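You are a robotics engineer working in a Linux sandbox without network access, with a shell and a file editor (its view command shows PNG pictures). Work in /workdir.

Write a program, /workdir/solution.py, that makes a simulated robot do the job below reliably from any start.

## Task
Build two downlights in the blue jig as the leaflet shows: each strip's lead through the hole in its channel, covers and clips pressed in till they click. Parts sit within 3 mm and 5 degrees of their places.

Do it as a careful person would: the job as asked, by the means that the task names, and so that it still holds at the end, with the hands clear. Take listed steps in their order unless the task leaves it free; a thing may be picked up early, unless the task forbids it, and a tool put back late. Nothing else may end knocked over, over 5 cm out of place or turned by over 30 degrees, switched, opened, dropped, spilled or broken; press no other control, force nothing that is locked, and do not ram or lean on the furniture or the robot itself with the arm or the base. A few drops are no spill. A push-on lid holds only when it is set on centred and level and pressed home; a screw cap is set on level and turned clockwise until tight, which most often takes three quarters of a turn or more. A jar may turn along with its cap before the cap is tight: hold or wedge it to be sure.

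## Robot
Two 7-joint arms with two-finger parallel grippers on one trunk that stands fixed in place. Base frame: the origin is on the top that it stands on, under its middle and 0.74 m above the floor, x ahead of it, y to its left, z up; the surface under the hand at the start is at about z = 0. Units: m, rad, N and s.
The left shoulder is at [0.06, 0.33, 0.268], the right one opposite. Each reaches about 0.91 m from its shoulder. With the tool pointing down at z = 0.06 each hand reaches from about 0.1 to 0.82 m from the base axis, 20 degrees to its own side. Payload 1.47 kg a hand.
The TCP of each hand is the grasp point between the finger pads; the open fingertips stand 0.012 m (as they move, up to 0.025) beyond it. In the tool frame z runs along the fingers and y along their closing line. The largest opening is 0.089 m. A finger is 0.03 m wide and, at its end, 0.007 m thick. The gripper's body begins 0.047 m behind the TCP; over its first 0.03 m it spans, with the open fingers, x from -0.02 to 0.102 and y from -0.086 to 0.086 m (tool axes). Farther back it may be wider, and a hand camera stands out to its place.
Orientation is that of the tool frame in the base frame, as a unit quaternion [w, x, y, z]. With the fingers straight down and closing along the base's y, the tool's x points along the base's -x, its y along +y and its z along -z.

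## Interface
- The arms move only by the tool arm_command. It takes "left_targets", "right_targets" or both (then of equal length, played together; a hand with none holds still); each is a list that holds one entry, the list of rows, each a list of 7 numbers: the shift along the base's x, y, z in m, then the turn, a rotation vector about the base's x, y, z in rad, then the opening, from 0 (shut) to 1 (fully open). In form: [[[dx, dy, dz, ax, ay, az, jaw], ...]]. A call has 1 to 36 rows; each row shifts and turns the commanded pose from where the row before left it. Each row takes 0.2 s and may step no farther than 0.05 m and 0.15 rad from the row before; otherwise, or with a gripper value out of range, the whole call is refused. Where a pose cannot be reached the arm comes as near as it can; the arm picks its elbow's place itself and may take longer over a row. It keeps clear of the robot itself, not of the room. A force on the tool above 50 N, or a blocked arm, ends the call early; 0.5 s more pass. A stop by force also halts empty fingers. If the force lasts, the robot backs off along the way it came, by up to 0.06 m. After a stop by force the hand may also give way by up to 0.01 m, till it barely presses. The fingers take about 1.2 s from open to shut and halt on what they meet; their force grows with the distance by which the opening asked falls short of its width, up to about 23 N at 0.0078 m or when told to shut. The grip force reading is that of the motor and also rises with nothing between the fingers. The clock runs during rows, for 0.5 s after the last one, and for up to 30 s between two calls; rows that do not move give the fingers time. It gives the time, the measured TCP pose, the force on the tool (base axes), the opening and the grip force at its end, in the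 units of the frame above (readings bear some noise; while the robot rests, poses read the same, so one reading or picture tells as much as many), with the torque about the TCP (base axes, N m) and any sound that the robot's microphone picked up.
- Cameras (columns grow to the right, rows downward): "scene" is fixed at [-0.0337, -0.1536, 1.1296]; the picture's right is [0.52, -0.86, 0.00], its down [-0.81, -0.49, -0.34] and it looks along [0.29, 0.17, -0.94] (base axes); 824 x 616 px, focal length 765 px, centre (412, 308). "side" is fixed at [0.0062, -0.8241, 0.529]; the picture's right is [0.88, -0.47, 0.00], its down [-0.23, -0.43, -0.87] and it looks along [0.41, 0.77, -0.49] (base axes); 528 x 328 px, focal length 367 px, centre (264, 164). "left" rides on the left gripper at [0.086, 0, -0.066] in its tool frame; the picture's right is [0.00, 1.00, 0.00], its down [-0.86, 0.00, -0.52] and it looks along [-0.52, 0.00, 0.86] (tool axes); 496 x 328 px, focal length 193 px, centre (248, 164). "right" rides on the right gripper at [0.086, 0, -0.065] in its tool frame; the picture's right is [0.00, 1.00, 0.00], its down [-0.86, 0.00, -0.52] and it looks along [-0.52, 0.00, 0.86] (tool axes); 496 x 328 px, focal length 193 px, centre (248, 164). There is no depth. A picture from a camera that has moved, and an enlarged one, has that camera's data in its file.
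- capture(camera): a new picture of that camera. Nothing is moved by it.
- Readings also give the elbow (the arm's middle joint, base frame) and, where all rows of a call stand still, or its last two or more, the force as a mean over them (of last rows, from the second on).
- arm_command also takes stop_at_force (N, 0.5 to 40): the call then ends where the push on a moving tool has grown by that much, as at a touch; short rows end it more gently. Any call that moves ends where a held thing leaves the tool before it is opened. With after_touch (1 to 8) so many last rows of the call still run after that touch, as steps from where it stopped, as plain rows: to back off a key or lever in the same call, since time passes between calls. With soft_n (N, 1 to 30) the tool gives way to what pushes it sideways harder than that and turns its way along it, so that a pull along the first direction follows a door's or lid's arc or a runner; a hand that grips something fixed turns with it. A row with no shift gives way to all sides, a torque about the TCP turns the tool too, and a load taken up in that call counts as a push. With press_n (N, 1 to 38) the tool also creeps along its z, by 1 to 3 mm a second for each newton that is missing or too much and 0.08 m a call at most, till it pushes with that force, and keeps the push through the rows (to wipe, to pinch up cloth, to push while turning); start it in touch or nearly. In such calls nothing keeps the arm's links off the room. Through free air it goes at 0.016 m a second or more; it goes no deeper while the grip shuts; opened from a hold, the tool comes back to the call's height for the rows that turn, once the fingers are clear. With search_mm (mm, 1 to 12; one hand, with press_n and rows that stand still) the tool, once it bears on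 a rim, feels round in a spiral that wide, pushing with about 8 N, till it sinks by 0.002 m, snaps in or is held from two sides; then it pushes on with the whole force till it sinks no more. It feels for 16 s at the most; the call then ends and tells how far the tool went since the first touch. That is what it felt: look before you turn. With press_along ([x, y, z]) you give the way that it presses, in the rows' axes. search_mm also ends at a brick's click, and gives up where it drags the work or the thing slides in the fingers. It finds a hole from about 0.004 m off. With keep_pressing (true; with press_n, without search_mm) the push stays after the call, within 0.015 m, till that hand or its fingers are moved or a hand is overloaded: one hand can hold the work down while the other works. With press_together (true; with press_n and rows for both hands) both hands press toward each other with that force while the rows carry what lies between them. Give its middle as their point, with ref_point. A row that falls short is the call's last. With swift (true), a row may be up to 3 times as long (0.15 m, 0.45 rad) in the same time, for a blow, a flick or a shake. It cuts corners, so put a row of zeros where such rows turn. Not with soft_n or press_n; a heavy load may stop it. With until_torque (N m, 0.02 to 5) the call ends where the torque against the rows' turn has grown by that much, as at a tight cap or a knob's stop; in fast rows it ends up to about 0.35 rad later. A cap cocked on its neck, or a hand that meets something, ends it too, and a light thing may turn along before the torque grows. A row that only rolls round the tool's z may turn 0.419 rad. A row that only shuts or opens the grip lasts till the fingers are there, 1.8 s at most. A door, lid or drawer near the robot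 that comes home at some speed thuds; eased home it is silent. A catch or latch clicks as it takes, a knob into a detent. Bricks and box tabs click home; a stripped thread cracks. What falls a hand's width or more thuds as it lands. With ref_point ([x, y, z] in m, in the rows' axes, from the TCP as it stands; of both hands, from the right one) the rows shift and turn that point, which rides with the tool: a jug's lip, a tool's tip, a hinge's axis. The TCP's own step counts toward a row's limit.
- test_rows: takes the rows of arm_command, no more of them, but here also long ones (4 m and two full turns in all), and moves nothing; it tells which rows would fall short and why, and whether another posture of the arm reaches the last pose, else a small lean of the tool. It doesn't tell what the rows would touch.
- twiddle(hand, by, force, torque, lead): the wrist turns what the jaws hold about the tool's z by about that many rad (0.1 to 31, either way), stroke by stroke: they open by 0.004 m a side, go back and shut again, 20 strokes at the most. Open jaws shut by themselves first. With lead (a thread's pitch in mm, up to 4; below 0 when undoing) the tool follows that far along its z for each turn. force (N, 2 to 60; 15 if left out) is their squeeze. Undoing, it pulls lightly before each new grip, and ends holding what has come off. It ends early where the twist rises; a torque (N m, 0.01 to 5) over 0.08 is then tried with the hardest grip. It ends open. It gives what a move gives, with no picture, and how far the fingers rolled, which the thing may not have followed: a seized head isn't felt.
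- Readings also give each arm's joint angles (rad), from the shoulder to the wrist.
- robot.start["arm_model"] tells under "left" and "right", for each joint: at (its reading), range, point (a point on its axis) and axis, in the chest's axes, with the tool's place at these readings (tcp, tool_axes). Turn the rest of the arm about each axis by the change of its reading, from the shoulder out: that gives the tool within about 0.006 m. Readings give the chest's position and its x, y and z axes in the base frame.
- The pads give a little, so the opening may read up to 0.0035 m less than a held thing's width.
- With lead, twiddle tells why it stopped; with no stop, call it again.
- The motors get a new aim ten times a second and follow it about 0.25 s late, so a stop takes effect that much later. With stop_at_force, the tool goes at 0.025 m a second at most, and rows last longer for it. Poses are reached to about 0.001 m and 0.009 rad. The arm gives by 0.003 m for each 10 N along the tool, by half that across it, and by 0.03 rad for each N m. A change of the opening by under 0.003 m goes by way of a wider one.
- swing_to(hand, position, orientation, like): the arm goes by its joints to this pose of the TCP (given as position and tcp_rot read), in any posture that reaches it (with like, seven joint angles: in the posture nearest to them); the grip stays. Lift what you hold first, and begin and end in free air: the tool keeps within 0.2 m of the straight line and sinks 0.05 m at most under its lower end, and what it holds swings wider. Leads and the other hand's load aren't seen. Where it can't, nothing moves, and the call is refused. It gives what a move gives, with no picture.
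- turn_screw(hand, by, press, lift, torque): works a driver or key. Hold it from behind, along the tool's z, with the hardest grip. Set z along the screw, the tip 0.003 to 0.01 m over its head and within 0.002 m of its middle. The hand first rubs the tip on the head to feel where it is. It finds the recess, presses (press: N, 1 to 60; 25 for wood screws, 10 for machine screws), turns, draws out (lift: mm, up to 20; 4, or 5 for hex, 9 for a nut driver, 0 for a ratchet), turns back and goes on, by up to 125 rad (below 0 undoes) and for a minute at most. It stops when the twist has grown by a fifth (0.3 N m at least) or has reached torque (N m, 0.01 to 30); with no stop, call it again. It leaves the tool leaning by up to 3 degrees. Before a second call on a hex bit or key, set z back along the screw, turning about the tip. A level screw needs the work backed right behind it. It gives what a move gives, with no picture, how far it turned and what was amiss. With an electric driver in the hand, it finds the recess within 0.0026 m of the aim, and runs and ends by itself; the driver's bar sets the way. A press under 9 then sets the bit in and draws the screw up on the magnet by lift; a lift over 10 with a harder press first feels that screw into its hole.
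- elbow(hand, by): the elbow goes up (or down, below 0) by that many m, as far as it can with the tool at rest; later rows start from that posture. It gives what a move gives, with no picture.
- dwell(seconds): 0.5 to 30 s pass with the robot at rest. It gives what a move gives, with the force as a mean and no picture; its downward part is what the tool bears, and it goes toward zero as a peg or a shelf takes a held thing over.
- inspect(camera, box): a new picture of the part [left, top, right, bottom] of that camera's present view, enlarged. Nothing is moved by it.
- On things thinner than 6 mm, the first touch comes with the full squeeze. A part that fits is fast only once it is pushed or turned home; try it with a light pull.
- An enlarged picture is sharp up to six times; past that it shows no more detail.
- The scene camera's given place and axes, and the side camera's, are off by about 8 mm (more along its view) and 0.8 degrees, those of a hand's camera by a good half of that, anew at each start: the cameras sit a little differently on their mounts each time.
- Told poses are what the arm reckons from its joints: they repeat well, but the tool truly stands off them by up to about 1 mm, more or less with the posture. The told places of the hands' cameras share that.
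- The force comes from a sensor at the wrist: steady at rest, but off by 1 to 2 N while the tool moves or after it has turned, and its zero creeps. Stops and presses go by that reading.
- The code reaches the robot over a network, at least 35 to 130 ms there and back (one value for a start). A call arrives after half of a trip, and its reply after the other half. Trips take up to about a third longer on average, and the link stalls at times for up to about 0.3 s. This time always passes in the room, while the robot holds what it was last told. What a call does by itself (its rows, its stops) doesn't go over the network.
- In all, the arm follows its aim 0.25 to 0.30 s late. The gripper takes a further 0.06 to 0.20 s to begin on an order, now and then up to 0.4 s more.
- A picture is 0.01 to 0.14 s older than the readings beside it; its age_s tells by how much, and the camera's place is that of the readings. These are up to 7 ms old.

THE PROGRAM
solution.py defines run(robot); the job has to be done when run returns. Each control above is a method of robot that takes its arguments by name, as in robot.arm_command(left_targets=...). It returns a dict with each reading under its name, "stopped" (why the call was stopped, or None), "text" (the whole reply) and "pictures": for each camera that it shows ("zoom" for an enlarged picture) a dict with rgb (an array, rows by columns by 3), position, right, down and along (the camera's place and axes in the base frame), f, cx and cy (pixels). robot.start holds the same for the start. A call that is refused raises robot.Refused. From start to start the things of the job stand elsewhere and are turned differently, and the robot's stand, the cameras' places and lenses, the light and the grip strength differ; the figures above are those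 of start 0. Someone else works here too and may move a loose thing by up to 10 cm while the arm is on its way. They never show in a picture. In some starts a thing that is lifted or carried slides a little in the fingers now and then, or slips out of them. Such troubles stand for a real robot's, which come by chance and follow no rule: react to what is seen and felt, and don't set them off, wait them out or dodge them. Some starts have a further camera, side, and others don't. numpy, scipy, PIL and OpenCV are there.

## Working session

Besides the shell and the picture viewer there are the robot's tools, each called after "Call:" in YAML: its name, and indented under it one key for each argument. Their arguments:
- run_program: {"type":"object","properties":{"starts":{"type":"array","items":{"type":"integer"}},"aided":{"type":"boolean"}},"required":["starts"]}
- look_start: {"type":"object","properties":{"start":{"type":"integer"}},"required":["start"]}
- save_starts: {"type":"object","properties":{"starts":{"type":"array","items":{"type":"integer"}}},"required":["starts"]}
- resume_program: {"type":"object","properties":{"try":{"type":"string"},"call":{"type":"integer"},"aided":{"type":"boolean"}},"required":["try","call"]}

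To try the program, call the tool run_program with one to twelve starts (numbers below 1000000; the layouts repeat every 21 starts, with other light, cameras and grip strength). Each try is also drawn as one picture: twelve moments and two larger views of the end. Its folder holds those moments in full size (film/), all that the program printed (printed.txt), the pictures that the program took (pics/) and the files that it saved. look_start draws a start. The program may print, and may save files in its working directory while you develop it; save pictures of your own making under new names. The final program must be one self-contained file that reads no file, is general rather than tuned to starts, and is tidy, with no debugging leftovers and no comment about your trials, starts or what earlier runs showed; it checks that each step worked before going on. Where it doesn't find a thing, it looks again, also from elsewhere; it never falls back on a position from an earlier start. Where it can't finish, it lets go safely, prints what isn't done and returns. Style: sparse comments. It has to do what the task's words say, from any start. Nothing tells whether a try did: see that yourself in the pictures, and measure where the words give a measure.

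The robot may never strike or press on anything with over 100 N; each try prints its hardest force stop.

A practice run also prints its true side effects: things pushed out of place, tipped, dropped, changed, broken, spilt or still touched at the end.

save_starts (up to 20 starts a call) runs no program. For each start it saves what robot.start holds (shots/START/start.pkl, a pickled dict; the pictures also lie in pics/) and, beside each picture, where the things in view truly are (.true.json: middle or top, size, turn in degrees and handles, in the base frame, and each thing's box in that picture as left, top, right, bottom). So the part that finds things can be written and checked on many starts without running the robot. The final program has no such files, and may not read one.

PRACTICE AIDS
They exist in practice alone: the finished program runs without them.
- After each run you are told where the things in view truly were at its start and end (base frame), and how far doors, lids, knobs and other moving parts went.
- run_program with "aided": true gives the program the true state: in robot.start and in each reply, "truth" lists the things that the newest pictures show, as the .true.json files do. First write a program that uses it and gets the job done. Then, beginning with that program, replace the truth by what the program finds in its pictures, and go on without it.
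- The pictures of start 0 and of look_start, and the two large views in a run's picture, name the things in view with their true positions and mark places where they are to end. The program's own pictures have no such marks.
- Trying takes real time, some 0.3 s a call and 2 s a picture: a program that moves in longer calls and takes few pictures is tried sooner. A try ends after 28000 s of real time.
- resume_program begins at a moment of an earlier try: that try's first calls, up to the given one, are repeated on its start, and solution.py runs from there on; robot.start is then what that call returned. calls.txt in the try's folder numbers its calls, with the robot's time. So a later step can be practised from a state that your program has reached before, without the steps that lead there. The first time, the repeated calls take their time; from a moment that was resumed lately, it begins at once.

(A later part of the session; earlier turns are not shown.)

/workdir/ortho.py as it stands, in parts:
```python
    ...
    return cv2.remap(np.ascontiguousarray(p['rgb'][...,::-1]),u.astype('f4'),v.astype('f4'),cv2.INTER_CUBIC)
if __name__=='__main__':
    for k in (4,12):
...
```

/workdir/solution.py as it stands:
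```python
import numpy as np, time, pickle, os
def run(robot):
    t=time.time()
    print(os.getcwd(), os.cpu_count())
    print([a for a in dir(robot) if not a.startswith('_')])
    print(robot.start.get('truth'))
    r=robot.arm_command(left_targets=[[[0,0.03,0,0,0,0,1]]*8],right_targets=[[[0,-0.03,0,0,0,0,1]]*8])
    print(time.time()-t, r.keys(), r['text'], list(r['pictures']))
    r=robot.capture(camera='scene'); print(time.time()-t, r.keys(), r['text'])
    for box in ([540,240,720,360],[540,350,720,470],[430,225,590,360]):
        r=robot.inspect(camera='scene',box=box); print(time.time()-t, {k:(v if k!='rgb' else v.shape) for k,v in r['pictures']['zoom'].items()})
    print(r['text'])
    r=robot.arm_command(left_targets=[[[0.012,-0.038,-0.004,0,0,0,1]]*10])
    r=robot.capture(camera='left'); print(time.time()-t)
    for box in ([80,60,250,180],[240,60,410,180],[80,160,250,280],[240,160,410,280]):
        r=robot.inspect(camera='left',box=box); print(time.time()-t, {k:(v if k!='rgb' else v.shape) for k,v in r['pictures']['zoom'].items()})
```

Call:
run_program:
  starts: [1]
  aided: true

```text
start 1: the program ran to its end; ended at 6 s after 11 calls; force stops 0; side effects: none; picture: runs/002_start1/film.png
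truly, at the start (base frame, m): downlight housing middle [0.306, 0.366, 0.024], turned 174.0 degrees; wired led strip middle [0.486, 0.586, 0.02], turned 36.0 degrees; channel reflector middle [0.136, 0.005, 0.011], turned 33.0 degrees; wired led strip middle [0.49, 0.468, 0.034], turned -3.0 degrees; channel reflector middle [0.151, -0.22, 0.011], turned 80.0 degrees; downlight housing middle [0.223, 0.602, 0.024], turned -13.0 degrees; wired led strip middle [0.488, 0.42, 0.034], turned -3.0 degrees; channel reflector middle [0.256, -0.088, 0.011], turned -115.0 degrees; wired led strip middle [0.485, 0.372, 0.034], turned -3.0 degrees; channel reflector middle [0.252, -0.239, 0.011], turned -88.0 degrees; channel cover middle [0.454, -0.026, 0.007], turned -1.0 degrees; spring clip middle [0.518, 0.227, 0.005], turned 157.0 degrees; channel cover middle [0.423, -0.156, 0.007], turned 171.0 degrees; spring clip middle [0.489, 0.305, 0.005], turned -74.0 degrees; channel cover middle [0.414, -0.357, 0.007], turned 161.0 degrees; spring clip middle [0.198, 0.106, 0.005], turned -78.0 degrees
truly, at the end (base frame, m): downlight housing middle [0.306, 0.366, 0.024], turned 174.0 degrees; wired led strip middle [0.486, 0.586, 0.02], turned 36.0 degrees; channel reflector middle [0.136, 0.005, 0.011], turned 33.0 degrees; wired led strip middle [0.49, 0.468, 0.034], turned -3.0 degrees; channel reflector middle [0.151, -0.22, 0.011], turned 80.0 degrees; downlight housing middle [0.223, 0.602, 0.024], turned -13.0 degrees; wired led strip middle [0.488, 0.42, 0.034], turned -3.0 degrees; channel reflector middle [0.256, -0.088, 0.011], turned -115.0 degrees; wired led strip middle [0.485, 0.372, 0.034], turned -3.0 degrees; channel reflector middle [0.252, -0.239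, 0.011], turned -88.0 degrees; channel cover middle [0.454, -0.026, 0.007], turned -1.0 degrees; spring clip middle [0.518, 0.227, 0.005], turned 157.0 degrees; channel cover middle [0.423, -0.156, 0.007], turned 171.0 degrees; spring clip middle [0.489, 0.305, 0.005], turned -74.0 degrees; channel cover middle [0.414, -0.357, 0.007], turned 161.0 degrees; spring clip middle [0.198, 0.106, 0.005], turned -78.0 degrees
0.0]
right_gripper_width: 0.0888
right_grip_force: 0.0
right_joint angles: [1.353, -0.894, -1.122, 2.091, -0.775, 1.552, -2.686]
right_elbow: [0.06, -0.5491, 0.469]
left joints allow a turn about the tool's z of: [1.047, -6.283]
right joints allow a turn about the tool's z of: [6.283, -0.698]
chest position: [-0.0001, -0.0, 0.2679]
chest axes: [[1.0, 0.0, 0.0], [0.0, 1.0, 0.0], [0.0, 0.0, 1.0]] []
3.2810237407684326 dict_keys(['stopped', 'text', 'taken', 'truth', 'pictures']) taken
4.19405722618103 {'position': array([ 0.2659, -0.162 ,  1.1994]), 'right': array([0.9465, 0.3227, 0.    ]), 'down': array([ 0.3161, -0.9271, -0.2014]), 'along': array([-0.065 ,  0.1906, -0.9795]), 'f': 2405.1, 'cx': -586.0, 'cy': 344.6, 'age_s': 0.025, 'rgb': (616, 824, 3)}
4.99604344367981 {'position': array([ 0.2659, -0.162 ,  1.1994]), 'right': array([0.9465, 0.3227, 0.    ]), 'down': array([ 0.3161, -0.9271, -0.2014]), 'along': array([-0.065 ,  0.1906, -0.9795]), 'f': 2405.1, 'cx': -586.0, 'cy': -158.9, 'age_s': 0.038, 'rgb': (616, 824, 3)}
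5.859710693359375 {'position': array([ 0.2659, -0.162 ,  1.1994]), 'right': array([0.9465, 0.3227, 0.    ]), 'down': array([ 0.3161, -0.9271, -0.2014]), 'along': array([-0.065 ,  0.1906, -0.9795]), 'f': 2397.3, 'cx': -35.2, 'cy': 378.7, 'age_s': 0.051, 'rgb': (616, 824, 3)}
4.56 times; it has an f, cx and cy of its own
9.005950212478638
9.77732253074646 {'position': array([0.3852, 0.0348, 0.365 ]), 'right': array([0.0023, 1.    , 0.0022]), 'down': array([ 0.8575, -0.0031,  0.5145]), 'along': array([ 5.145e-01,  7.000e-04, -8.575e-01]), 'f': 527.2, 'cx': 474.9, 'cy': 284.3, 'age_s': 0.049, 'rgb': (328, 496, 3)}
10.345503091812134 {'position': array([0.3849, 0.0352, 0.3654]), 'right': array([0.0026, 1.    , 0.0011]), 'down': array([ 0.8571, -0.0027,  0.515 ]), 'along': array([ 5.151e-01, -4.000e-04, -8.571e-01]), 'f': 527.2, 'cx': 37.5, 'cy': 284.3, 'age_s': 0.052, 'rgb': (328, 496, 3)}
10.912076711654663 {'position': array([0.3848, 0.0353, 0.3655]), 'right': array([2.6e-03, 1.0e+00, 8.0e-04]), 'down': array([ 0.857 , -0.0026,  0.5153]), 'along': array([ 5.153e-01, -8.000e-04, -8.571e-01]), 'f': 527.2, 'cx': 474.9, 'cy': 10.9, 'age_s': 0.031, 'rgb': (328, 496, 3)}
11.49625825881958 {'position': array([0.3848, 0.0354, 0.3653]), 'right': array([2.7e-03, 1.0e+00, 9.0e-04]), 'down': array([ 0.8571, -0.0027,  0.5151]), 'along': array([ 5.151e-01, -6.000e-04, -8.571e-01]), 'f': 527.2, 'cx': 37.5, 'cy': 10.9, 'age_s': 0.031, 'rgb': (328, 496, 3)}
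```

```bash
cd /workdir; ls -R runs/002_start1; head -c 1200 runs/002_start1/printed.txt; echo; sed -n 4,5p runs/002_start1/printed.txt | cut -c1-900; cat runs/002_start1/calls.txt | cut -c1-200; python3 -c "
import cv2,glob,numpy as np
f=sorted(glob.glob('runs/002_start1/pics/*zoom*.png')); print(f)
a=[cv2.rotate(cv2.imread(x),cv2.ROTATE_90_COUNTERCLOCKWISE) for x in f[:2]]
cv2.imwrite('v/a.png',np.hstack(a))
"
```

```text
runs/002_start1:
calls.txt
film
film.png
pics
printed.txt
solution.py

runs/002_start1/film:
00_0s.png
01_0s.png
02_0s.png
03_2s.png
04_2s.png
05_2s.png
06_2s.png
07_2s.png
08_2s.png
09_6s.png
10_6s.png
11_6s.png

runs/002_start1/pics:
000_left.json
000_left.png
000_right.json
000_right.png
000_scene.json
000_scene.png
000_side.json
000_side.png
002_scene.json
002_scene.png
003_zoom.json
003_zoom.png
004_zoom.json
004_zoom.png
005_zoom.json
005_zoom.png
007_left.json
007_left.png
008_zoom.json
008_zoom.png
009_zoom.json
009_zoom.png
010_zoom.json
010_zoom.png
011_zoom.json
011_zoom.png
/workdir/runs/002_start1 2
['Refused', 'start']
[{'name': 'downlight housing', 'centre': [0.306, 0.366, 0.024], 'size': [0.175, 0.104, 0.048], 'yaw': 174.0, 'tilt': 0, 'foot_top_z': [0.0, 0.048]}, {'name': 'wired led strip', 'centre': [0.486, 0.586, 0.02], 'size': [0.112, 0.015, 0.04], 'yaw': 36.0, 'tilt': 0, 'foot_top_z': [0.0, 0.04]}, {'name': 'channel reflector', 'centre': [0.136, 0.005, 0.011], 'size': [0.121, 0.031, 0.021], 'yaw': 33.0, 'tilt': 0, 'foot_top_z': [0.0, 0.021]}, {'name': 'wired led strip', 'centre': [0.49, 0.468, 0.034], 'size': [0.112, 0.015, 0.04], 'yaw': -3.0, 'tilt': 0, 'foot_top_z': [0.014, 0.054]}, {'name': 'channel reflector', 'centre': [0.151, -0.22, 0.011], 'size': [0.121, 0.031, 0.021], 'yaw': 80.0, 'tilt': 0, 'foot_top_z': [0.0, 0.021]},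 {'name': 'downlight housing', 'centre': [0.223, 0.602, 0.024], 'size': [0.175, 0.104, 0.048], 'yaw': -13.0, 'tilt': 0, 'foot_top_z': [0.0, 0.048]}, {'name': 'wired led strip', 'centre': [0.488, 0.42, 0.034], 'size': [0.112, 0.015, 0.04], 'yaw': -3.0, 'tilt': 0, 'foot_top_z': [0.014, 0.054]}, {'name': 'channel reflector', 'centre': [0.256, -0.088, 0.011], 'size': [0.121, 0.031, 0.021], 'yaw': -115.0, 'tilt': 0, 'foot_to
2.046452522277832 dict_keys(['stopped', 'text', 'time_s', 'left_position', 'left_tcp_rot', 'left_wrist_force', 'left_moment', 'left_gripper_width', 'left_grip_force', 'left_joint angles', 'left_elbow', 'right_position', 'right_tcp_rot', 'right_wrist_force', 'right_moment', 'right_gripper_width', 'right_grip_force', 'right_joint angles', 'right_elbow', "left joints allow a turn about the tool's z of", "right joints allow a turn about the tool's z of", 'chest position', 'chest axes', 'truth', 'pictures']) time_s: 2.2
left_position: [0.3498, 0.4153, 0.34]
1 2.2 s arm_command
2 2.3 s capture
3 2.4 s inspect
4 2.4 s inspect
5 2.5 s inspect
6 5.1 s arm_command
7 5.2 s capture
8 5.3 s inspect
9 5.4 s inspect
10 5.4 s inspect
11 5.5 s inspect
['runs/002_start1/pics/003_zoom.png', 'runs/002_start1/pics/004_zoom.png', 'runs/002_start1/pics/005_zoom.png', 'runs/002_start1/pics/008_zoom.png', 'runs/002_start1/pics/009_zoom.png', 'runs/002_start1/pics/010_zoom.png', 'runs/002_start1/pics/011_zoom.png']
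```

View /workdir/v/a.png

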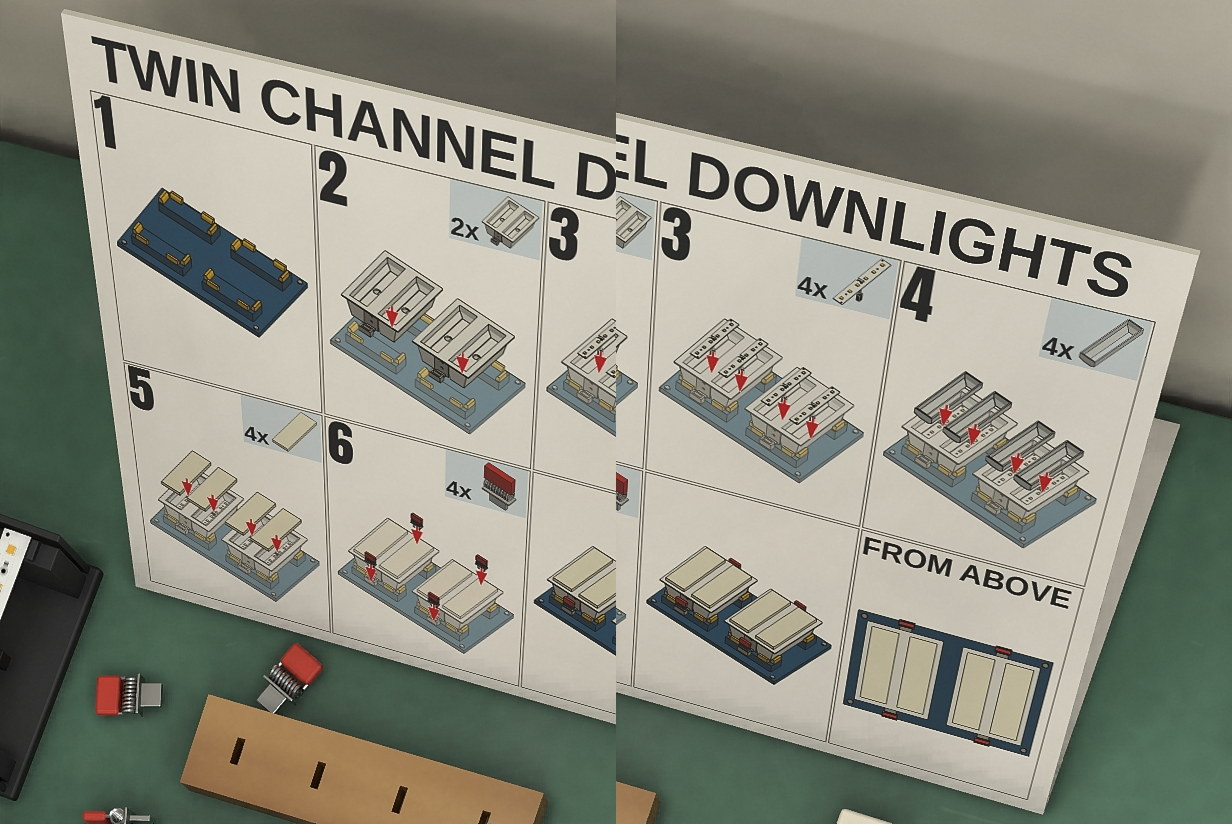

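```bash
cd /workdir; mkdir -p dev; cat > dev/base0.py <<'EOF'
import numpy as np, time, pickle, os, cv2
from scipy.spatial.transform import Rotation as Rot
A=np.array
def unit(v): v=A(v,float); return v/np.linalg.norm(v)
def rotv(v): return Rot.from_rotvec(v).as_matrix()
def rz(a): return rotv([0,0,a])
DOWN=np.diag([-1.,1,-1])
def quat(q): return Rot.from_quat([q[1],q[2],q[3],q[0]]).as_matrix()
CAMP=A([0.0865,0,-0.0655]); CAMA=unit([-0.5175,0,0.8557])
class Rig:
    def __init__(s,robot):
        s.r=robot; s.last=robot.start; s.jaw={'left':1,'right':1}; s.log=[]
        s.cmd={h:s.pose(h) for h in s.jaw}
    def pose(s,h): return A(s.last[h+'_position']),quat(s.last[h+'_tcp_rot'])
    def rows(s,h,rows,**k):
        for i in range(0,len(rows),36):
            r=s.r.arm_command(**{h+'_targets':[[[float(x) for x in w] for w in rows[i:i+36]]]},**k); s.last=r
            if r['stopped']: print('STOP',r['stopped']); break
        return r
    def move(s,h,p,R=None,jaw=None,v=0.045,w=0.14,still=0,**k):
        p0,R0=s.cmd[h]
        if R is None: R=R0
        if jaw is not None: s.jaw[h]=jaw
        d=A(p)-p0; rv=Rot.from_matrix(R@R0.T).as_rotvec()
        n=int(max(1,np.ceil(max(np.linalg.norm(d)/v,np.linalg.norm(rv)/w))))
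        r=s.rows(h,[[*(d/n),*(rv/n),s.jaw[h]]]*n+[[0]*6+[s.jaw[h]]]*still,**k)
        s.cmd[h]=(A(p,float),R)
        pm,Rm=s.pose(h)
        e=np.linalg.norm(pm-p); ea=np.linalg.norm(Rot.from_matrix(R@Rm.T).as_rotvec())
        print('move',h,np.round(p,3),'err',np.round((pm-p)*1000,1),round(ea,4),'t',r['time_s'],r[h+'_joint angles'],r[h+'_wrist_force'],r[h+'_gripper_width'])
        if r['stopped'] or e>0.01: s.cmd[h]=(pm,Rm)
        return r
    def grip(s,h,j):
        s.jaw[h]=j; r=s.rows(h,[[0]*6+[j]]); print('grip',j,r[h+'_gripper_width'],r[h+'_grip_force'],r['time_s']); return r
    def campose(s,t,yaw,pitch,dist):
        R=rz(yaw)@rotv([0,pitch,0])@DOWN
        return A(t)-R@CAMA*dist-R@CAMP,R
    def snap(s,h,name,t=None,zoom=1):
        if zoom==1: r=s.r.capture(camera=h); p=r['pictures'][h]
        else:
            pp,R=s.pose(h); q=R.T@(A(t)-pp)-CAMP
            u=248+192.9*q[1]/(q@CAMA); v=164+192.9*(q@A([-0.8557,0,-0.5175]))/(q@CAMA)
            w,hh=248/zoom,164/zoom; u=np.clip(u,w,496-w); v=np.clip(v,hh,328-hh)
            r=s.r.inspect(camera=h,box=[float(u-w),float(v-hh),float(u+w),float(v+hh)]); p=r['pictures']['zoom']
        cv2.imwrite(name+'.png',p['rgb'][...,::-1]); pickle.dump(dict(p,truth=r.get('truth'),last={k:v for k,v in s.last.items() if k!='pictures'},hand=h),open(name+'.pkl','wb'))
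        return p
EOF
cat dev/base0.py > solution.py; cat >> solution.py <<'EOF'
def run(robot):
    t0=time.time()
    g=Rig(robot); rad=np.radians
    if abs(robot.start['left_position'][0]-0.35)>1e-3:
        for i in range(10):
            g.move('left',g.cmd['left'][0]+A([0,0.2*(-1)**i,0]),v=0.01); g.snap('left','x')
        print('REAL',t0,time.time()-t0); return
    def look(h,name,t,yaw,pitch,dist,zooms):
        p,R=g.campose(t,rad(yaw),rad(pitch),dist); g.move(h,p,R,still=2)
        for z in zooms: g.snap(h,f'{name}_z{z}',t,z)
    g.move('right',[0.4,-0.3,0.25])
    H=[0.306,0.366,0.03]
    look('left','h_top',H,84,31,0.25,[1,3,6])
    look('left','h_a',H,84,-20,0.25,[3,6])
    look('left','h_b',H,-6,-5,0.25,[3,6])
    g.snap('left','h_sock',[0.225,0.375,0.02],6)
    S=[0.486,0.586,0.025]
    look('left','s_top',S,-54,31,0.22,[4,6])
    look('left','s_a',S,80,-25,0.25,[4,6])
    look('left','rack',[0.487,0.42,0.03],0,-10,0.25,[2,4])
    look('left','jig',[0.34,0.15,0.02],0,31,0.25,[1,2,4])
    look('left','jig_a',[0.34,0.15,0.02],-60,-20,0.25,[2,4])
    C=[0.198,0.106,0.005]
    look('left','c_top',C,-70,31,0.15,[6])
    look('left','c_a',C,-170,0,0.15,[6])
    g.move('left',[0.35,0.2,0.25],rz(rad(-90))@DOWN)
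    g.move('left',[0.35,0.15,0.2],rz(rad(-90))@DOWN)
    Rf=[0.256,-0.088,0.011]
    look('right','r_top',Rf,-25,31,0.18,[3,6])
    look('right','r_a',Rf,65,-20,0.2,[3,6])
    Cv=[0.454,-0.026,0.007]
    look('right','v_a',Cv,89,-35,0.2,[3,6])
    g.move('right',[0.35,-0.15,0.2])
    look('right','g_a',[0.35,0.15,0.24],90,-58.8,0.3,[1,2,4])
    for j in (0.5,0.2,0):
        g.grip('left',j); g.snap('right',f'g_j{j}',[0.35,0.15,0.24],3)
    g.move('left',[0.35,0.15,0.2],DOWN,still=2);g.snap('right',f'g_side',[0.35,0.15,0.24],2);g.snap('right',f'g_side1')
    print('REAL',t0,time.time()-t0)
EOF
```

```text
(no output)
```

Call:
run_program:
  starts: [1,2,3,4]
  aided: true

```text
start 1: the program ran to its end; ended at 54 s after 57 calls; force stops 0; side effects: none; picture: runs/003_start1/film.png
truly, at the start (base frame, m): downlight housing middle [0.306, 0.366, 0.024], turned 174.0 degrees; wired led strip middle [0.486, 0.586, 0.02], turned 36.0 degrees; channel reflector middle [0.136, 0.005, 0.011], turned 33.0 degrees; wired led strip middle [0.49, 0.468, 0.034], turned -3.0 degrees; channel reflector middle [0.151, -0.22, 0.011], turned 80.0 degrees; downlight housing middle [0.223, 0.602, 0.024], turned -13.0 degrees; wired led strip middle [0.488, 0.42, 0.034], turned -3.0 degrees; channel reflector middle [0.256, -0.088, 0.011], turned -115.0 degrees; wired led strip middle [0.485, 0.372, 0.034], turned -3.0 degrees; channel reflector middle [0.252, -0.239, 0.011], turned -88.0 degrees; channel cover middle [0.454, -0.026, 0.007], turned -1.0 degrees; spring clip middle [0.518, 0.227, 0.005], turned 157.0 degrees; channel cover middle [0.423, -0.156, 0.007], turned 171.0 degrees; spring clip middle [0.489, 0.305, 0.005], turned -74.0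 degrees; channel cover middle [0.414, -0.357, 0.007], turned 161.0 degrees; spring clip middle [0.198, 0.106, 0.005], turned -78.0 degrees
truly, at the end (base frame, m): downlight housing middle [0.308, 0.366, 0.024], turned 177.0 degrees; wired led strip middle [0.486, 0.586, 0.02], turned 36.0 degrees; channel reflector middle [0.136, 0.005, 0.011], turned 33.0 degrees; wired led strip middle [0.49, 0.468, 0.034], turned -3.0 degrees; channel reflector middle [0.151, -0.22, 0.011], turned 80.0 degrees; downlight housing middle [0.223, 0.602, 0.024], turned -13.0 degrees; wired led strip middle [0.488, 0.42, 0.034], turned -3.0 degrees; channel reflector middle [0.256, -0.088, 0.011], turned -115.0 degrees; wired led strip middle [0.485, 0.372, 0.034], turned -3.0 degrees; channel reflector middle [0.252, -0.239, 0.011], turned -88.0 degrees; channel cover middle [0.454, -0.026, 0.007], turned -1.0 degrees; spring clip middle [0.518, 0.227, 0.005], turned 157.0 degrees; channel cover middle [0.423, -0.156, 0.007], turned 171.0 degrees; spring clip middle [0.489, 0.305, 0.005], turned -74.0 degrees; channel cover middle [0.414, -0.357, 0.007], turned 161.0 degrees; spring clip middle [0.198, 0.106, 0.005], turned -78.0 degrees
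] err [-93.6 -67.1  10.7] 0.3828 t 13.4 [1.792, -1.92, -0.974, 2.19, -1.587, 2.566, -3.061] [-0.2, 0.3, -0.4] 0.0888
move left [0.468 0.486 0.141] err [-1.1  0.7 -0.4] 0.0049 t 17.6 [1.613, -1.672, -1.208, 2.372, -1.777, 2.138, -1.063] [0.0, -0.1, 0.4] 0.0888
move left [0.419 0.42  0.169] err [-0.8  0.2  0.4] 0.0061 t 21.0 [1.358, -1.714, -1.1, 2.508, -1.384, 1.831, -2.433] [0.4, -0.1, -0.6] 0.0888
move left [0.38  0.15  0.169] err [-1.1  0.   1. ] 0.0027 t 23.5 [2.309, -1.379, -1.361, 1.979, -0.787, 1.868, -1.854] [0.2, -0.2, -0.3] 0.0888
move left [0.294 0.229 0.145] err [-0.8  0.3  1.2] 0.0078 t 26.8 [1.302, -1.868, -1.129, 2.979, -1.211, 1.592, -3.049] [0.2, 0.0, -0.5] 0.0888
move left [0.212 0.068 0.054] err [1.4 1.7 3.9] 0.0286 t 29.4 [2.889, -1.122, -1.653, 2.26, -0.918, 1.672, -2.452] [2.4, 6.5, 11.2] 0.0892
STOP stopped in row 9 (left hand): the arm was blocked (forearm on something outside); the commanded pose is now the measured one
move left [0.189 0.104 0.068] err [ 13.7 -16.   -2.4] 0.8613 t 31.8 [2.768, -1.974, -1.311, 2.553, -1.442, 2.285, -3.084] [0.1, 0.2, -0.2] 0.0888
STOP stopped in row 2 (left hand): the arm was blocked (forearm on something outside); the commanded pose is now the measured one
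move left [0.35 0.2  0.25] err [-136.4 -106.7 -160.9] 0.5928 t 33.5 [2.782, -1.958, -1.223, 2.539, -1.384, 2.323, -3.04] [0.1, 0.1, -0.2] 0.0888
move left [0.35 0.15 0.2 ] err [0.5 0.4 0.5] 0.004 t 35.1 [2.41, -1.824, -0.915, 2.37, -1.26, 2.203, -3.054] [0.3, -0.2, -0.1] 0.0888
move right [ 0.292 -0.105  0.09 ] err [-0.5  0.4 -0.1] 0.0054 t 37.5 [2.068, -0.642, -1.574, 2.515, -0.225, 0.956, -1.944] [-1.4, -0.4, 0.2] 0.0888
move right [ 0.234 -0.135  0.104] err [-0.6  0.9 -0.2] 0.005 t 41.3 [1.379, -1.147, -1.028, 3.124, -1.131, 0.822, -2.852] [0.6, 0.2, 0.2] 0.0888
move right [ 0.453 -0.101  0.084] err [-127.6  -19.4   11.9] 0.2888 t 43.0 [1.695, -1.623, -1.504, 2.829, -1.546, 1.185, -3.058] [0.4, 0.2, 0.2] 0.0888
move right [ 0.35 -0.15  0.2 ] err [-0.4  0.2 -0.3] 0.0028 t 44.5 [1.887, -1.936, -1.054, 2.665, -1.304, 1.672, -3.056] [0.7, 0.0, -0.6] 0.0888
move right [ 0.35  -0.049  0.28 ] err [ -0.7 -86.  -68.6] 0.5514 t 45.3 [1.943, -2.014, -1.031, 2.66, -1.333, 1.682, -3.056] [1.3, 0.2, -0.3] 0.0888
grip 0.5 0.0444 0.1 47.1
grip 0.2 0.0173 0.1 48.6
grip 0 0.0 20.4 49.9
move left [0.35 0.15 0.2 ] err [ 0.5 -0.4  0.1] 0.002 t 53.4 [2.238, -1.578, -1.019, 2.389, -1.154, 1.941, -1.578] [0.3, -0.1, 0.1] 0.0
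REAL 1797985888.0510678 69.63953971862793

start 2: the program ran to its end; ended at 47 s after 20 calls; force stops 0; side effects: none; picture: runs/003_start2/film.png
truly, at the start (base frame, m): downlight housing middle [0.267, 0.263, 0.024], turned -2.0 degrees; wired led strip middle [0.587, 0.294, 0.02], turned -103.0 degrees; channel reflector middle [0.126, -0.054, 0.011], turned 125.0 degrees; wired led strip middle [0.49, 0.329, 0.034], turned 0.0 degrees; channel reflector middle [0.211, -0.183, 0.011], turned 13.0 degrees; downlight housing middle [0.316, 0.471, 0.024], turned -133.0 degrees; wired led strip middle [0.526, 0.459, 0.02], turned -84.0 degrees; channel reflector middle [0.325, -0.292, 0.011], turned -38.0 degrees; wired led strip middle [0.345, 0.115, 0.03], turned -65.0 degrees; channel reflector middle [0.436, -0.461, 0.011], turned -149.0 degrees; channel cover middle [0.439, -0.153, 0.007], turned -2.0 degrees; spring clip middle [0.434, -0.059, 0.005], turned 178.0 degrees; channel cover middle [0.181, -0.4, 0.007], turned 175.0 degrees; spring clip middle [0.309, -0.204, 0.005], turned -173.0 degrees; channel cover middle [0.465, -0.256, 0.007], turned 107.0 degrees; spring clip middle [0.422, 0.062, 0.011], turned -174.0 degrees
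truly, at the end (base frame, m): downlight housing middle [0.267, 0.263, 0.024], turned -2.0 degrees; wired led strip middle [0.587, 0.294, 0.02], turned -103.0 degrees; channel reflector middle [0.126, -0.054, 0.011], turned 125.0 degrees; wired led strip middle [0.49, 0.329, 0.034], turned 0.0 degrees; channel reflector middle [0.211, -0.183, 0.011], turned 13.0 degrees; downlight housing middle [0.316, 0.471, 0.024], turned -133.0 degrees; wired led strip middle [0.526, 0.459, 0.02], turned -84.0 degrees; channel reflector middle [0.325, -0.292, 0.011], turned -38.0 degrees; wired led strip middle [0.345, 0.115, 0.03], turned -65.0 degrees; channel reflector middle [0.436, -0.461, 0.011], turned -149.0 degrees; channel cover middle [0.439, -0.153, 0.007], turned -2.0 degrees; spring clip middle [0.434, -0.059, 0.005], turned 178.0 degrees; channel cover middle [0.181, -0.4, 0.007], turned 175.0 degrees; spring clip middle [0.309, -0.204, 0.005], turned -173.0 degrees; channel cover middle [0.465, -0.256, 0.007], turned 107.0 degrees; spring clip middle [0.422, 0.062, 0.011], turned -174.0 degrees
move left [0.39  0.245 0.334] err [-0.5  0.3  0.2] 0.0028 t 4.6 [0.459, -0.48, -0.161, 2.185, -0.072, 1.429, -2.819] [0.1, 0.1, 0.0] 0.0887
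move left [0.39  0.045 0.334] err [-0.4 -0.3 -0.5] 0.0 t 9.3 [0.609, -0.15, 0.096, 1.901, 0.016, 1.388, -2.443] [-0.1, 0.5, -0.2] 0.0887
move left [0.39  0.245 0.334] err [-0.7  0.6  0. ] 0.0028 t 14.1 [0.466, -0.482, -0.166, 2.187, -0.075, 1.429, -2.815] [-0.2, 0.1, -0.3] 0.0887
move left [0.39  0.045 0.334] err [ 0.   0.  -0.1] 0.0 t 18.8 [0.616, -0.15, 0.089, 1.899, 0.014, 1.389, -2.443] [0.2, 0.3, -0.3] 0.0887
move left [0.39  0.245 0.334] err [-0.8  0.   0.3] 0.002 t 23.5 [0.471, -0.483, -0.169, 2.185, -0.077, 1.431, -2.813] [0.3, 0.2, 0.0] 0.0887
move left [0.39  0.045 0.334] err [-0.2 -0.4 -0.2] 0.0 t 28.2 [0.621, -0.15, 0.084, 1.901, 0.014, 1.389, -2.442] [0.0, 0.0, 0.1] 0.0887
move left [0.39  0.245 0.334] err [-0.5  0.2  0.1] 0.002 t 33.0 [0.476, -0.482, -0.175, 2.185, -0.079, 1.429, -2.812] [-0.2, -0.4, 0.0] 0.0887
move left [0.39  0.045 0.334] err [ 0.1 -0.4  0. ] 0.0 t 37.7 [0.627, -0.15, 0.079, 1.901, 0.012, 1.389, -2.442] [0.0, 0.4, -0.4] 0.0887
move left [0.39  0.245 0.334] err [-0.7  0.6 -0.6] 0.002 t 42.5 [0.447, -0.48, -0.152, 2.187, -0.068, 1.428, -2.824] [0.1, 0.2, -0.1] 0.0887
move left [0.39  0.045 0.334] err [-0.3 -0.4  0. ] 0.0 t 47.3 [0.599, -0.15, 0.106, 1.899, 0.016, 1.389, -2.445] [0.0, 0.6, -0.2] 0.0887
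REAL 1797985890.3332565 46.104209899902344

start 3: the program ran to its end; ended at 47 s after 20 calls; force stops 0; side effects: none; picture: runs/003_start3/film.png
truly, at the start (base frame, m): downlight housing middle [0.276, 0.402, 0.024], turned -3.0 degrees; wired led strip middle [0.484, 0.594, 0.02], turned -71.0 degrees; channel reflector middle [0.272, -0.024, 0.011], turned -1.0 degrees; wired led strip middle [0.496, 0.488, 0.034], turned -4.0 degrees; channel reflector middle [0.254, -0.081, 0.011], turned 6.0 degrees; downlight housing middle [0.283, 0.604, 0.024], turned -104.0 degrees; wired led strip middle [0.492, 0.44, 0.034], turned -4.0 degrees; channel reflector middle [0.261, -0.195, 0.011], turned 2.0 degrees; wired led strip middle [0.314, 0.276, 0.03], turned 177.0 degrees; channel reflector middle [0.418, -0.376, 0.011], turned -157.0 degrees; channel cover middle [0.427, -0.011, 0.007], turned 9.0 degrees; spring clip middle [0.098, 0.187, 0.005], turned -18.0 degrees; channel cover middle [0.431, -0.075, 0.007], turned 0.0 degrees; spring clip middle [0.437, 0.188, 0.005], turned 107.0 degrees; channel cover middle [0.432, -0.133, 0.007], turned -4.0 degrees; spring clip middle [0.376, 0.313, 0.008], turned -90.0 degrees
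truly, at the end (base frame, m): downlight housing middle [0.276, 0.402, 0.024], turned -3.0 degrees; wired led strip middle [0.484, 0.594, 0.02], turned -71.0 degrees; channel reflector middle [0.272, -0.024, 0.011], turned -1.0 degrees; wired led strip middle [0.496, 0.488, 0.034], turned -4.0 degrees; channel reflector middle [0.254, -0.081, 0.011], turned 6.0 degrees; downlight housing middle [0.283, 0.604, 0.024], turned -104.0 degrees; wired led strip middle [0.492, 0.44, 0.034], turned -4.0 degrees; channel reflector middle [0.261, -0.195, 0.011], turned 2.0 degrees; wired led strip middle [0.314, 0.276, 0.03], turned 177.0 degrees; channel reflector middle [0.418, -0.376, 0.011], turned -157.0 degrees; channel cover middle [0.427, -0.011, 0.007], turned 9.0 degrees; spring clip middle [0.098, 0.187, 0.005], turned -18.0 degrees; channel cover middle [0.431, -0.075, 0.007], turned 0.0 degrees; spring clip middle [0.437, 0.188, 0.005], turned 107.0 degrees; channel cover middle [0.432, -0.133, 0.007], turned -4.0 degrees; spring clip middle [0.376, 0.313, 0.008], turned -90.0 degrees
move left [0.409 0.417 0.281] err [ 0.  -0.2 -0.1] 0.002 t 4.6 [0.607, -0.546, -0.689, 2.267, -0.347, 1.328, -3.061] [-0.2, 0.1, 0.1] 0.0889
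move left [0.409 0.217 0.281] err [ 0.  -0.1 -0.5] 0.0028 t 9.3 [0.845, -0.422, -0.449, 2.257, -0.188, 1.276, -2.655] [-0.2, 0.0, 0.0] 0.0889
move left [0.409 0.417 0.281] err [-0.2  0.   0.3] 0.002 t 14.0 [0.738, -0.611, -0.778, 2.26, -0.422, 1.363, -2.99] [-0.1, -0.1, 0.1] 0.0889
move left [0.409 0.217 0.281] err [-0.5  0.2 -0.1] 0.002 t 18.7 [0.909, -0.438, -0.501, 2.255, -0.215, 1.283, -2.63] [0.2, 0.0, 0.2] 0.0889
move left [0.409 0.417 0.281] err [0.2 0.3 0. ] 0.002 t 23.4 [0.801, -0.646, -0.817, 2.257, -0.463, 1.382, -2.953] [0.1, 0.1, 0.3] 0.0889
move left [0.409 0.217 0.281] err [ 0.1 -0.5 -0.4] 0.0028 t 28.1 [0.977, -0.452, -0.555, 2.253, -0.243, 1.288, -2.602] [-0.1, -0.2, 0.6] 0.0889
move left [0.409 0.417 0.281] err [-0.4 -0.1 -0.2] 0.002 t 32.8 [0.829, -0.665, -0.834, 2.255, -0.482, 1.395, -2.934] [-0.2, 0.4, 0.2] 0.0889
move left [0.409 0.217 0.281] err [-0.2 -0.1  0.1] 0.0028 t 37.5 [1.009, -0.463, -0.579, 2.253, -0.258, 1.295, -2.59] [-0.2, 0.2, 0.3] 0.0889
move left [0.409 0.417 0.281] err [ 0.   0.  -0.1] 0.002 t 42.2 [0.82, -0.658, -0.829, 2.255, -0.476, 1.391, -2.939] [-0.2, 0.0, 0.3] 0.0889
move left [0.409 0.217 0.281] err [ 0.  -0.4 -0.1] 0.002 t 46.9 [1.021, -0.464, -0.59, 2.251, -0.262, 1.295, -2.585] [0.1, 0.1, 0.0] 0.0889
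REAL 1797985889.655885 44.60587787628174

start 4: the program ran to its end; ended at 48 s after 20 calls; force stops 0; side effects: none; picture: runs/003_start4/film.png
truly, at the start (base frame, m): downlight housing middle [0.305, 0.395, 0.024], turned 1.0 degrees; wired led strip middle [0.437, 0.609, 0.02], turned -61.0 degrees; channel reflector middle [0.134, 0.166, 0.011], turned 78.0 degrees; wired led strip middle [0.4, 0.31, 0.02], turned -168.0 degrees; channel reflector middle [0.197, -0.097, 0.011], turned 1.0 degrees; downlight housing middle [0.208, 0.559, 0.024], turned -81.0 degrees; wired led strip middle [0.49, 0.431, 0.034], turned 0.0 degrees; channel reflector middle [0.181, -0.253, 0.011], turned 81.0 degrees; wired led strip middle [0.305, 0.19, 0.03], turned 39.0 degrees; channel reflector middle [0.297, -0.25, 0.011], turned -58.0 degrees; channel cover middle [0.417, -0.001, 0.007], turned 30.0 degrees; spring clip middle [0.625, 0.47, 0.005], turned 138.0 degrees; channel cover middle [0.42, -0.093, 0.007], turned 1.0 degrees; spring clip middle [0.491, 0.065, 0.005], turned 173.0 degrees; channel cover middle [0.456, -0.161, 0.007], turned -1.0 degrees; spring clip middle [0.514, 0.163, 0.005], turned -76.0 degrees
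truly, at the end (base frame, m): downlight housing middle [0.305, 0.395, 0.024], turned 1.0 degrees; wired led strip middle [0.437, 0.609, 0.02], turned -61.0 degrees; channel reflector middle [0.134, 0.166, 0.011], turned 78.0 degrees; wired led strip middle [0.4, 0.31, 0.02], turned -168.0 degrees; channel reflector middle [0.197, -0.097, 0.011], turned 1.0 degrees; downlight housing middle [0.208, 0.559, 0.024], turned -81.0 degrees; wired led strip middle [0.49, 0.431, 0.034], turned 0.0 degrees; channel reflector middle [0.181, -0.253, 0.011], turned 81.0 degrees; wired led strip middle [0.305, 0.19, 0.03], turned 39.0 degrees; channel reflector middle [0.297, -0.25, 0.011], turned -58.0 degrees; channel cover middle [0.417, -0.001, 0.007], turned 30.0 degrees; spring clip middle [0.625, 0.47, 0.005], turned 138.0 degrees; channel cover middle [0.42, -0.093, 0.007], turned 1.0 degrees; spring clip middle [0.491, 0.065, 0.005], turned 173.0 degrees; channel cover middle [0.456, -0.161, 0.007], turned -1.0 degrees; spring clip middle [0.514, 0.163, 0.005], turned -76.0 degrees
move left [0.394 0.443 0.293] err [ 0.2 -0.  -0.3] 0.0035 t 4.8 [1.054, -0.955, -0.922, 2.21, -0.707, 1.62, -2.78] [0.2, -0.2, 0.2] 0.0888
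move left [0.394 0.243 0.293] err [-0.5 -0.7 -0.4] 0.0 t 9.6 [1.299, -0.712, -0.777, 2.264, -0.48, 1.445, -2.417] [0.0, 0.2, 0.1] 0.0888
move left [0.394 0.443 0.293] err [-0.2  0.1  0. ] 0.0035 t 14.3 [1.058, -0.958, -0.922, 2.208, -0.71, 1.625, -2.777] [-0.2, -0.1, 0.1] 0.0888
move left [0.394 0.243 0.293] err [ 0.  -0.6 -0.2] 0.002 t 19.1 [1.306, -0.716, -0.78, 2.262, -0.483, 1.449, -2.412] [0.0, -0.2, 0.1] 0.0888
move left [0.394 0.443 0.293] err [ 0.2 -0.4  0.3] 0.0035 t 23.8 [1.065, -0.965, -0.922, 2.208, -0.714, 1.63, -2.772] [-0.2, -0.3, 0.0] 0.0888
move left [0.394 0.243 0.293] err [ 0.1 -1.1  0. ] 0.0 t 28.6 [1.299, -0.709, -0.777, 2.262, -0.478, 1.443, -2.417] [0.1, 0.3, 0.0] 0.0888
move left [0.394 0.443 0.293] err [ 0.   0.2 -0.3] 0.0035 t 33.3 [1.059, -0.96, -0.922, 2.21, -0.712, 1.625, -2.777] [0.0, 0.0, -0.2] 0.0888
move left [0.394 0.243 0.293] err [ 0.2 -0.9 -0.3] 0.0 t 38.1 [1.306, -0.714, -0.78, 2.262, -0.483, 1.447, -2.414] [0.0, 0.3, 0.1] 0.0888
move left [0.394 0.443 0.293] err [ 0.5 -0.2  0.3] 0.0028 t 42.8 [1.065, -0.963, -0.922, 2.208, -0.714, 1.628, -2.773] [0.0, -0.1, 0.0] 0.0888
move left [0.394 0.243 0.293] err [-0.2 -1.  -0.3] 0.002 t 47.6 [1.311, -0.717, -0.782, 2.26, -0.485, 1.45, -2.41] [0.0, 0.3, -0.1] 0.0888
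REAL 1797985889.715977 45.71732473373413
```

```bash
cd /workdir; cat > mont.py <<'EOF'
import cv2,sys,numpy as np,os
def mont(out,files,cols=3,w=None):
    ims=[]
    for f in files:
        im=cv2.imread(f) if isinstance(f,str) else f.copy()
        if im is None: print('missing',f); continue
        if w: im=cv2.resize(im,(w,int(im.shape[0]*w/im.shape[1])),interpolation=cv2.INTER_AREA if w<im.shape[1] else cv2.INTER_CUBIC)
        if isinstance(f,str): cv2.putText(im,os.path.basename(f)[:-4],(4,14),0,0.45,(0,255,255),1)
        ims.append(im)
    H=max(i.shape[0] for i in ims); W=max(i.shape[1] for i in ims)
    rows=(len(ims)+cols-1)//cols; M=np.zeros((rows*H,cols*W,3),'u1')
    for k,i in enumerate(ims): M[k//cols*H:k//cols*H+i.shape[0],k%cols*W:k%cols*W+i.shape[1]]=i
    cv2.imwrite(out,M)
if __name__=='__main__':
    mont(sys.argv[1],sys.argv[4:],int(sys.argv[2]),int(sys.argv[3]) or None)
EOF
cd runs/003_start1; python3 ../../mont.py ../../v/a.png 3 0 h_top_z1.png h_top_z3.png h_top_z6.png h_a_z3.png h_b_z3.png h_sock.png s_top_z4.png s_a_z4.png s_a_z6.png rack_z2.png jig_z2.png jig_a_z2.png;  python3 ../../mont.py ../../v/b.png 3 0 c_top_z6.png c_a_z6.png r_top_z3.png r_top_z6.png r_a_z3.png v_a_z3.png v_a_z6.png g_a_z1.png g_a_z2.png g_j0.png g_side.png g_side1.png
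```

```text
(no output)
```

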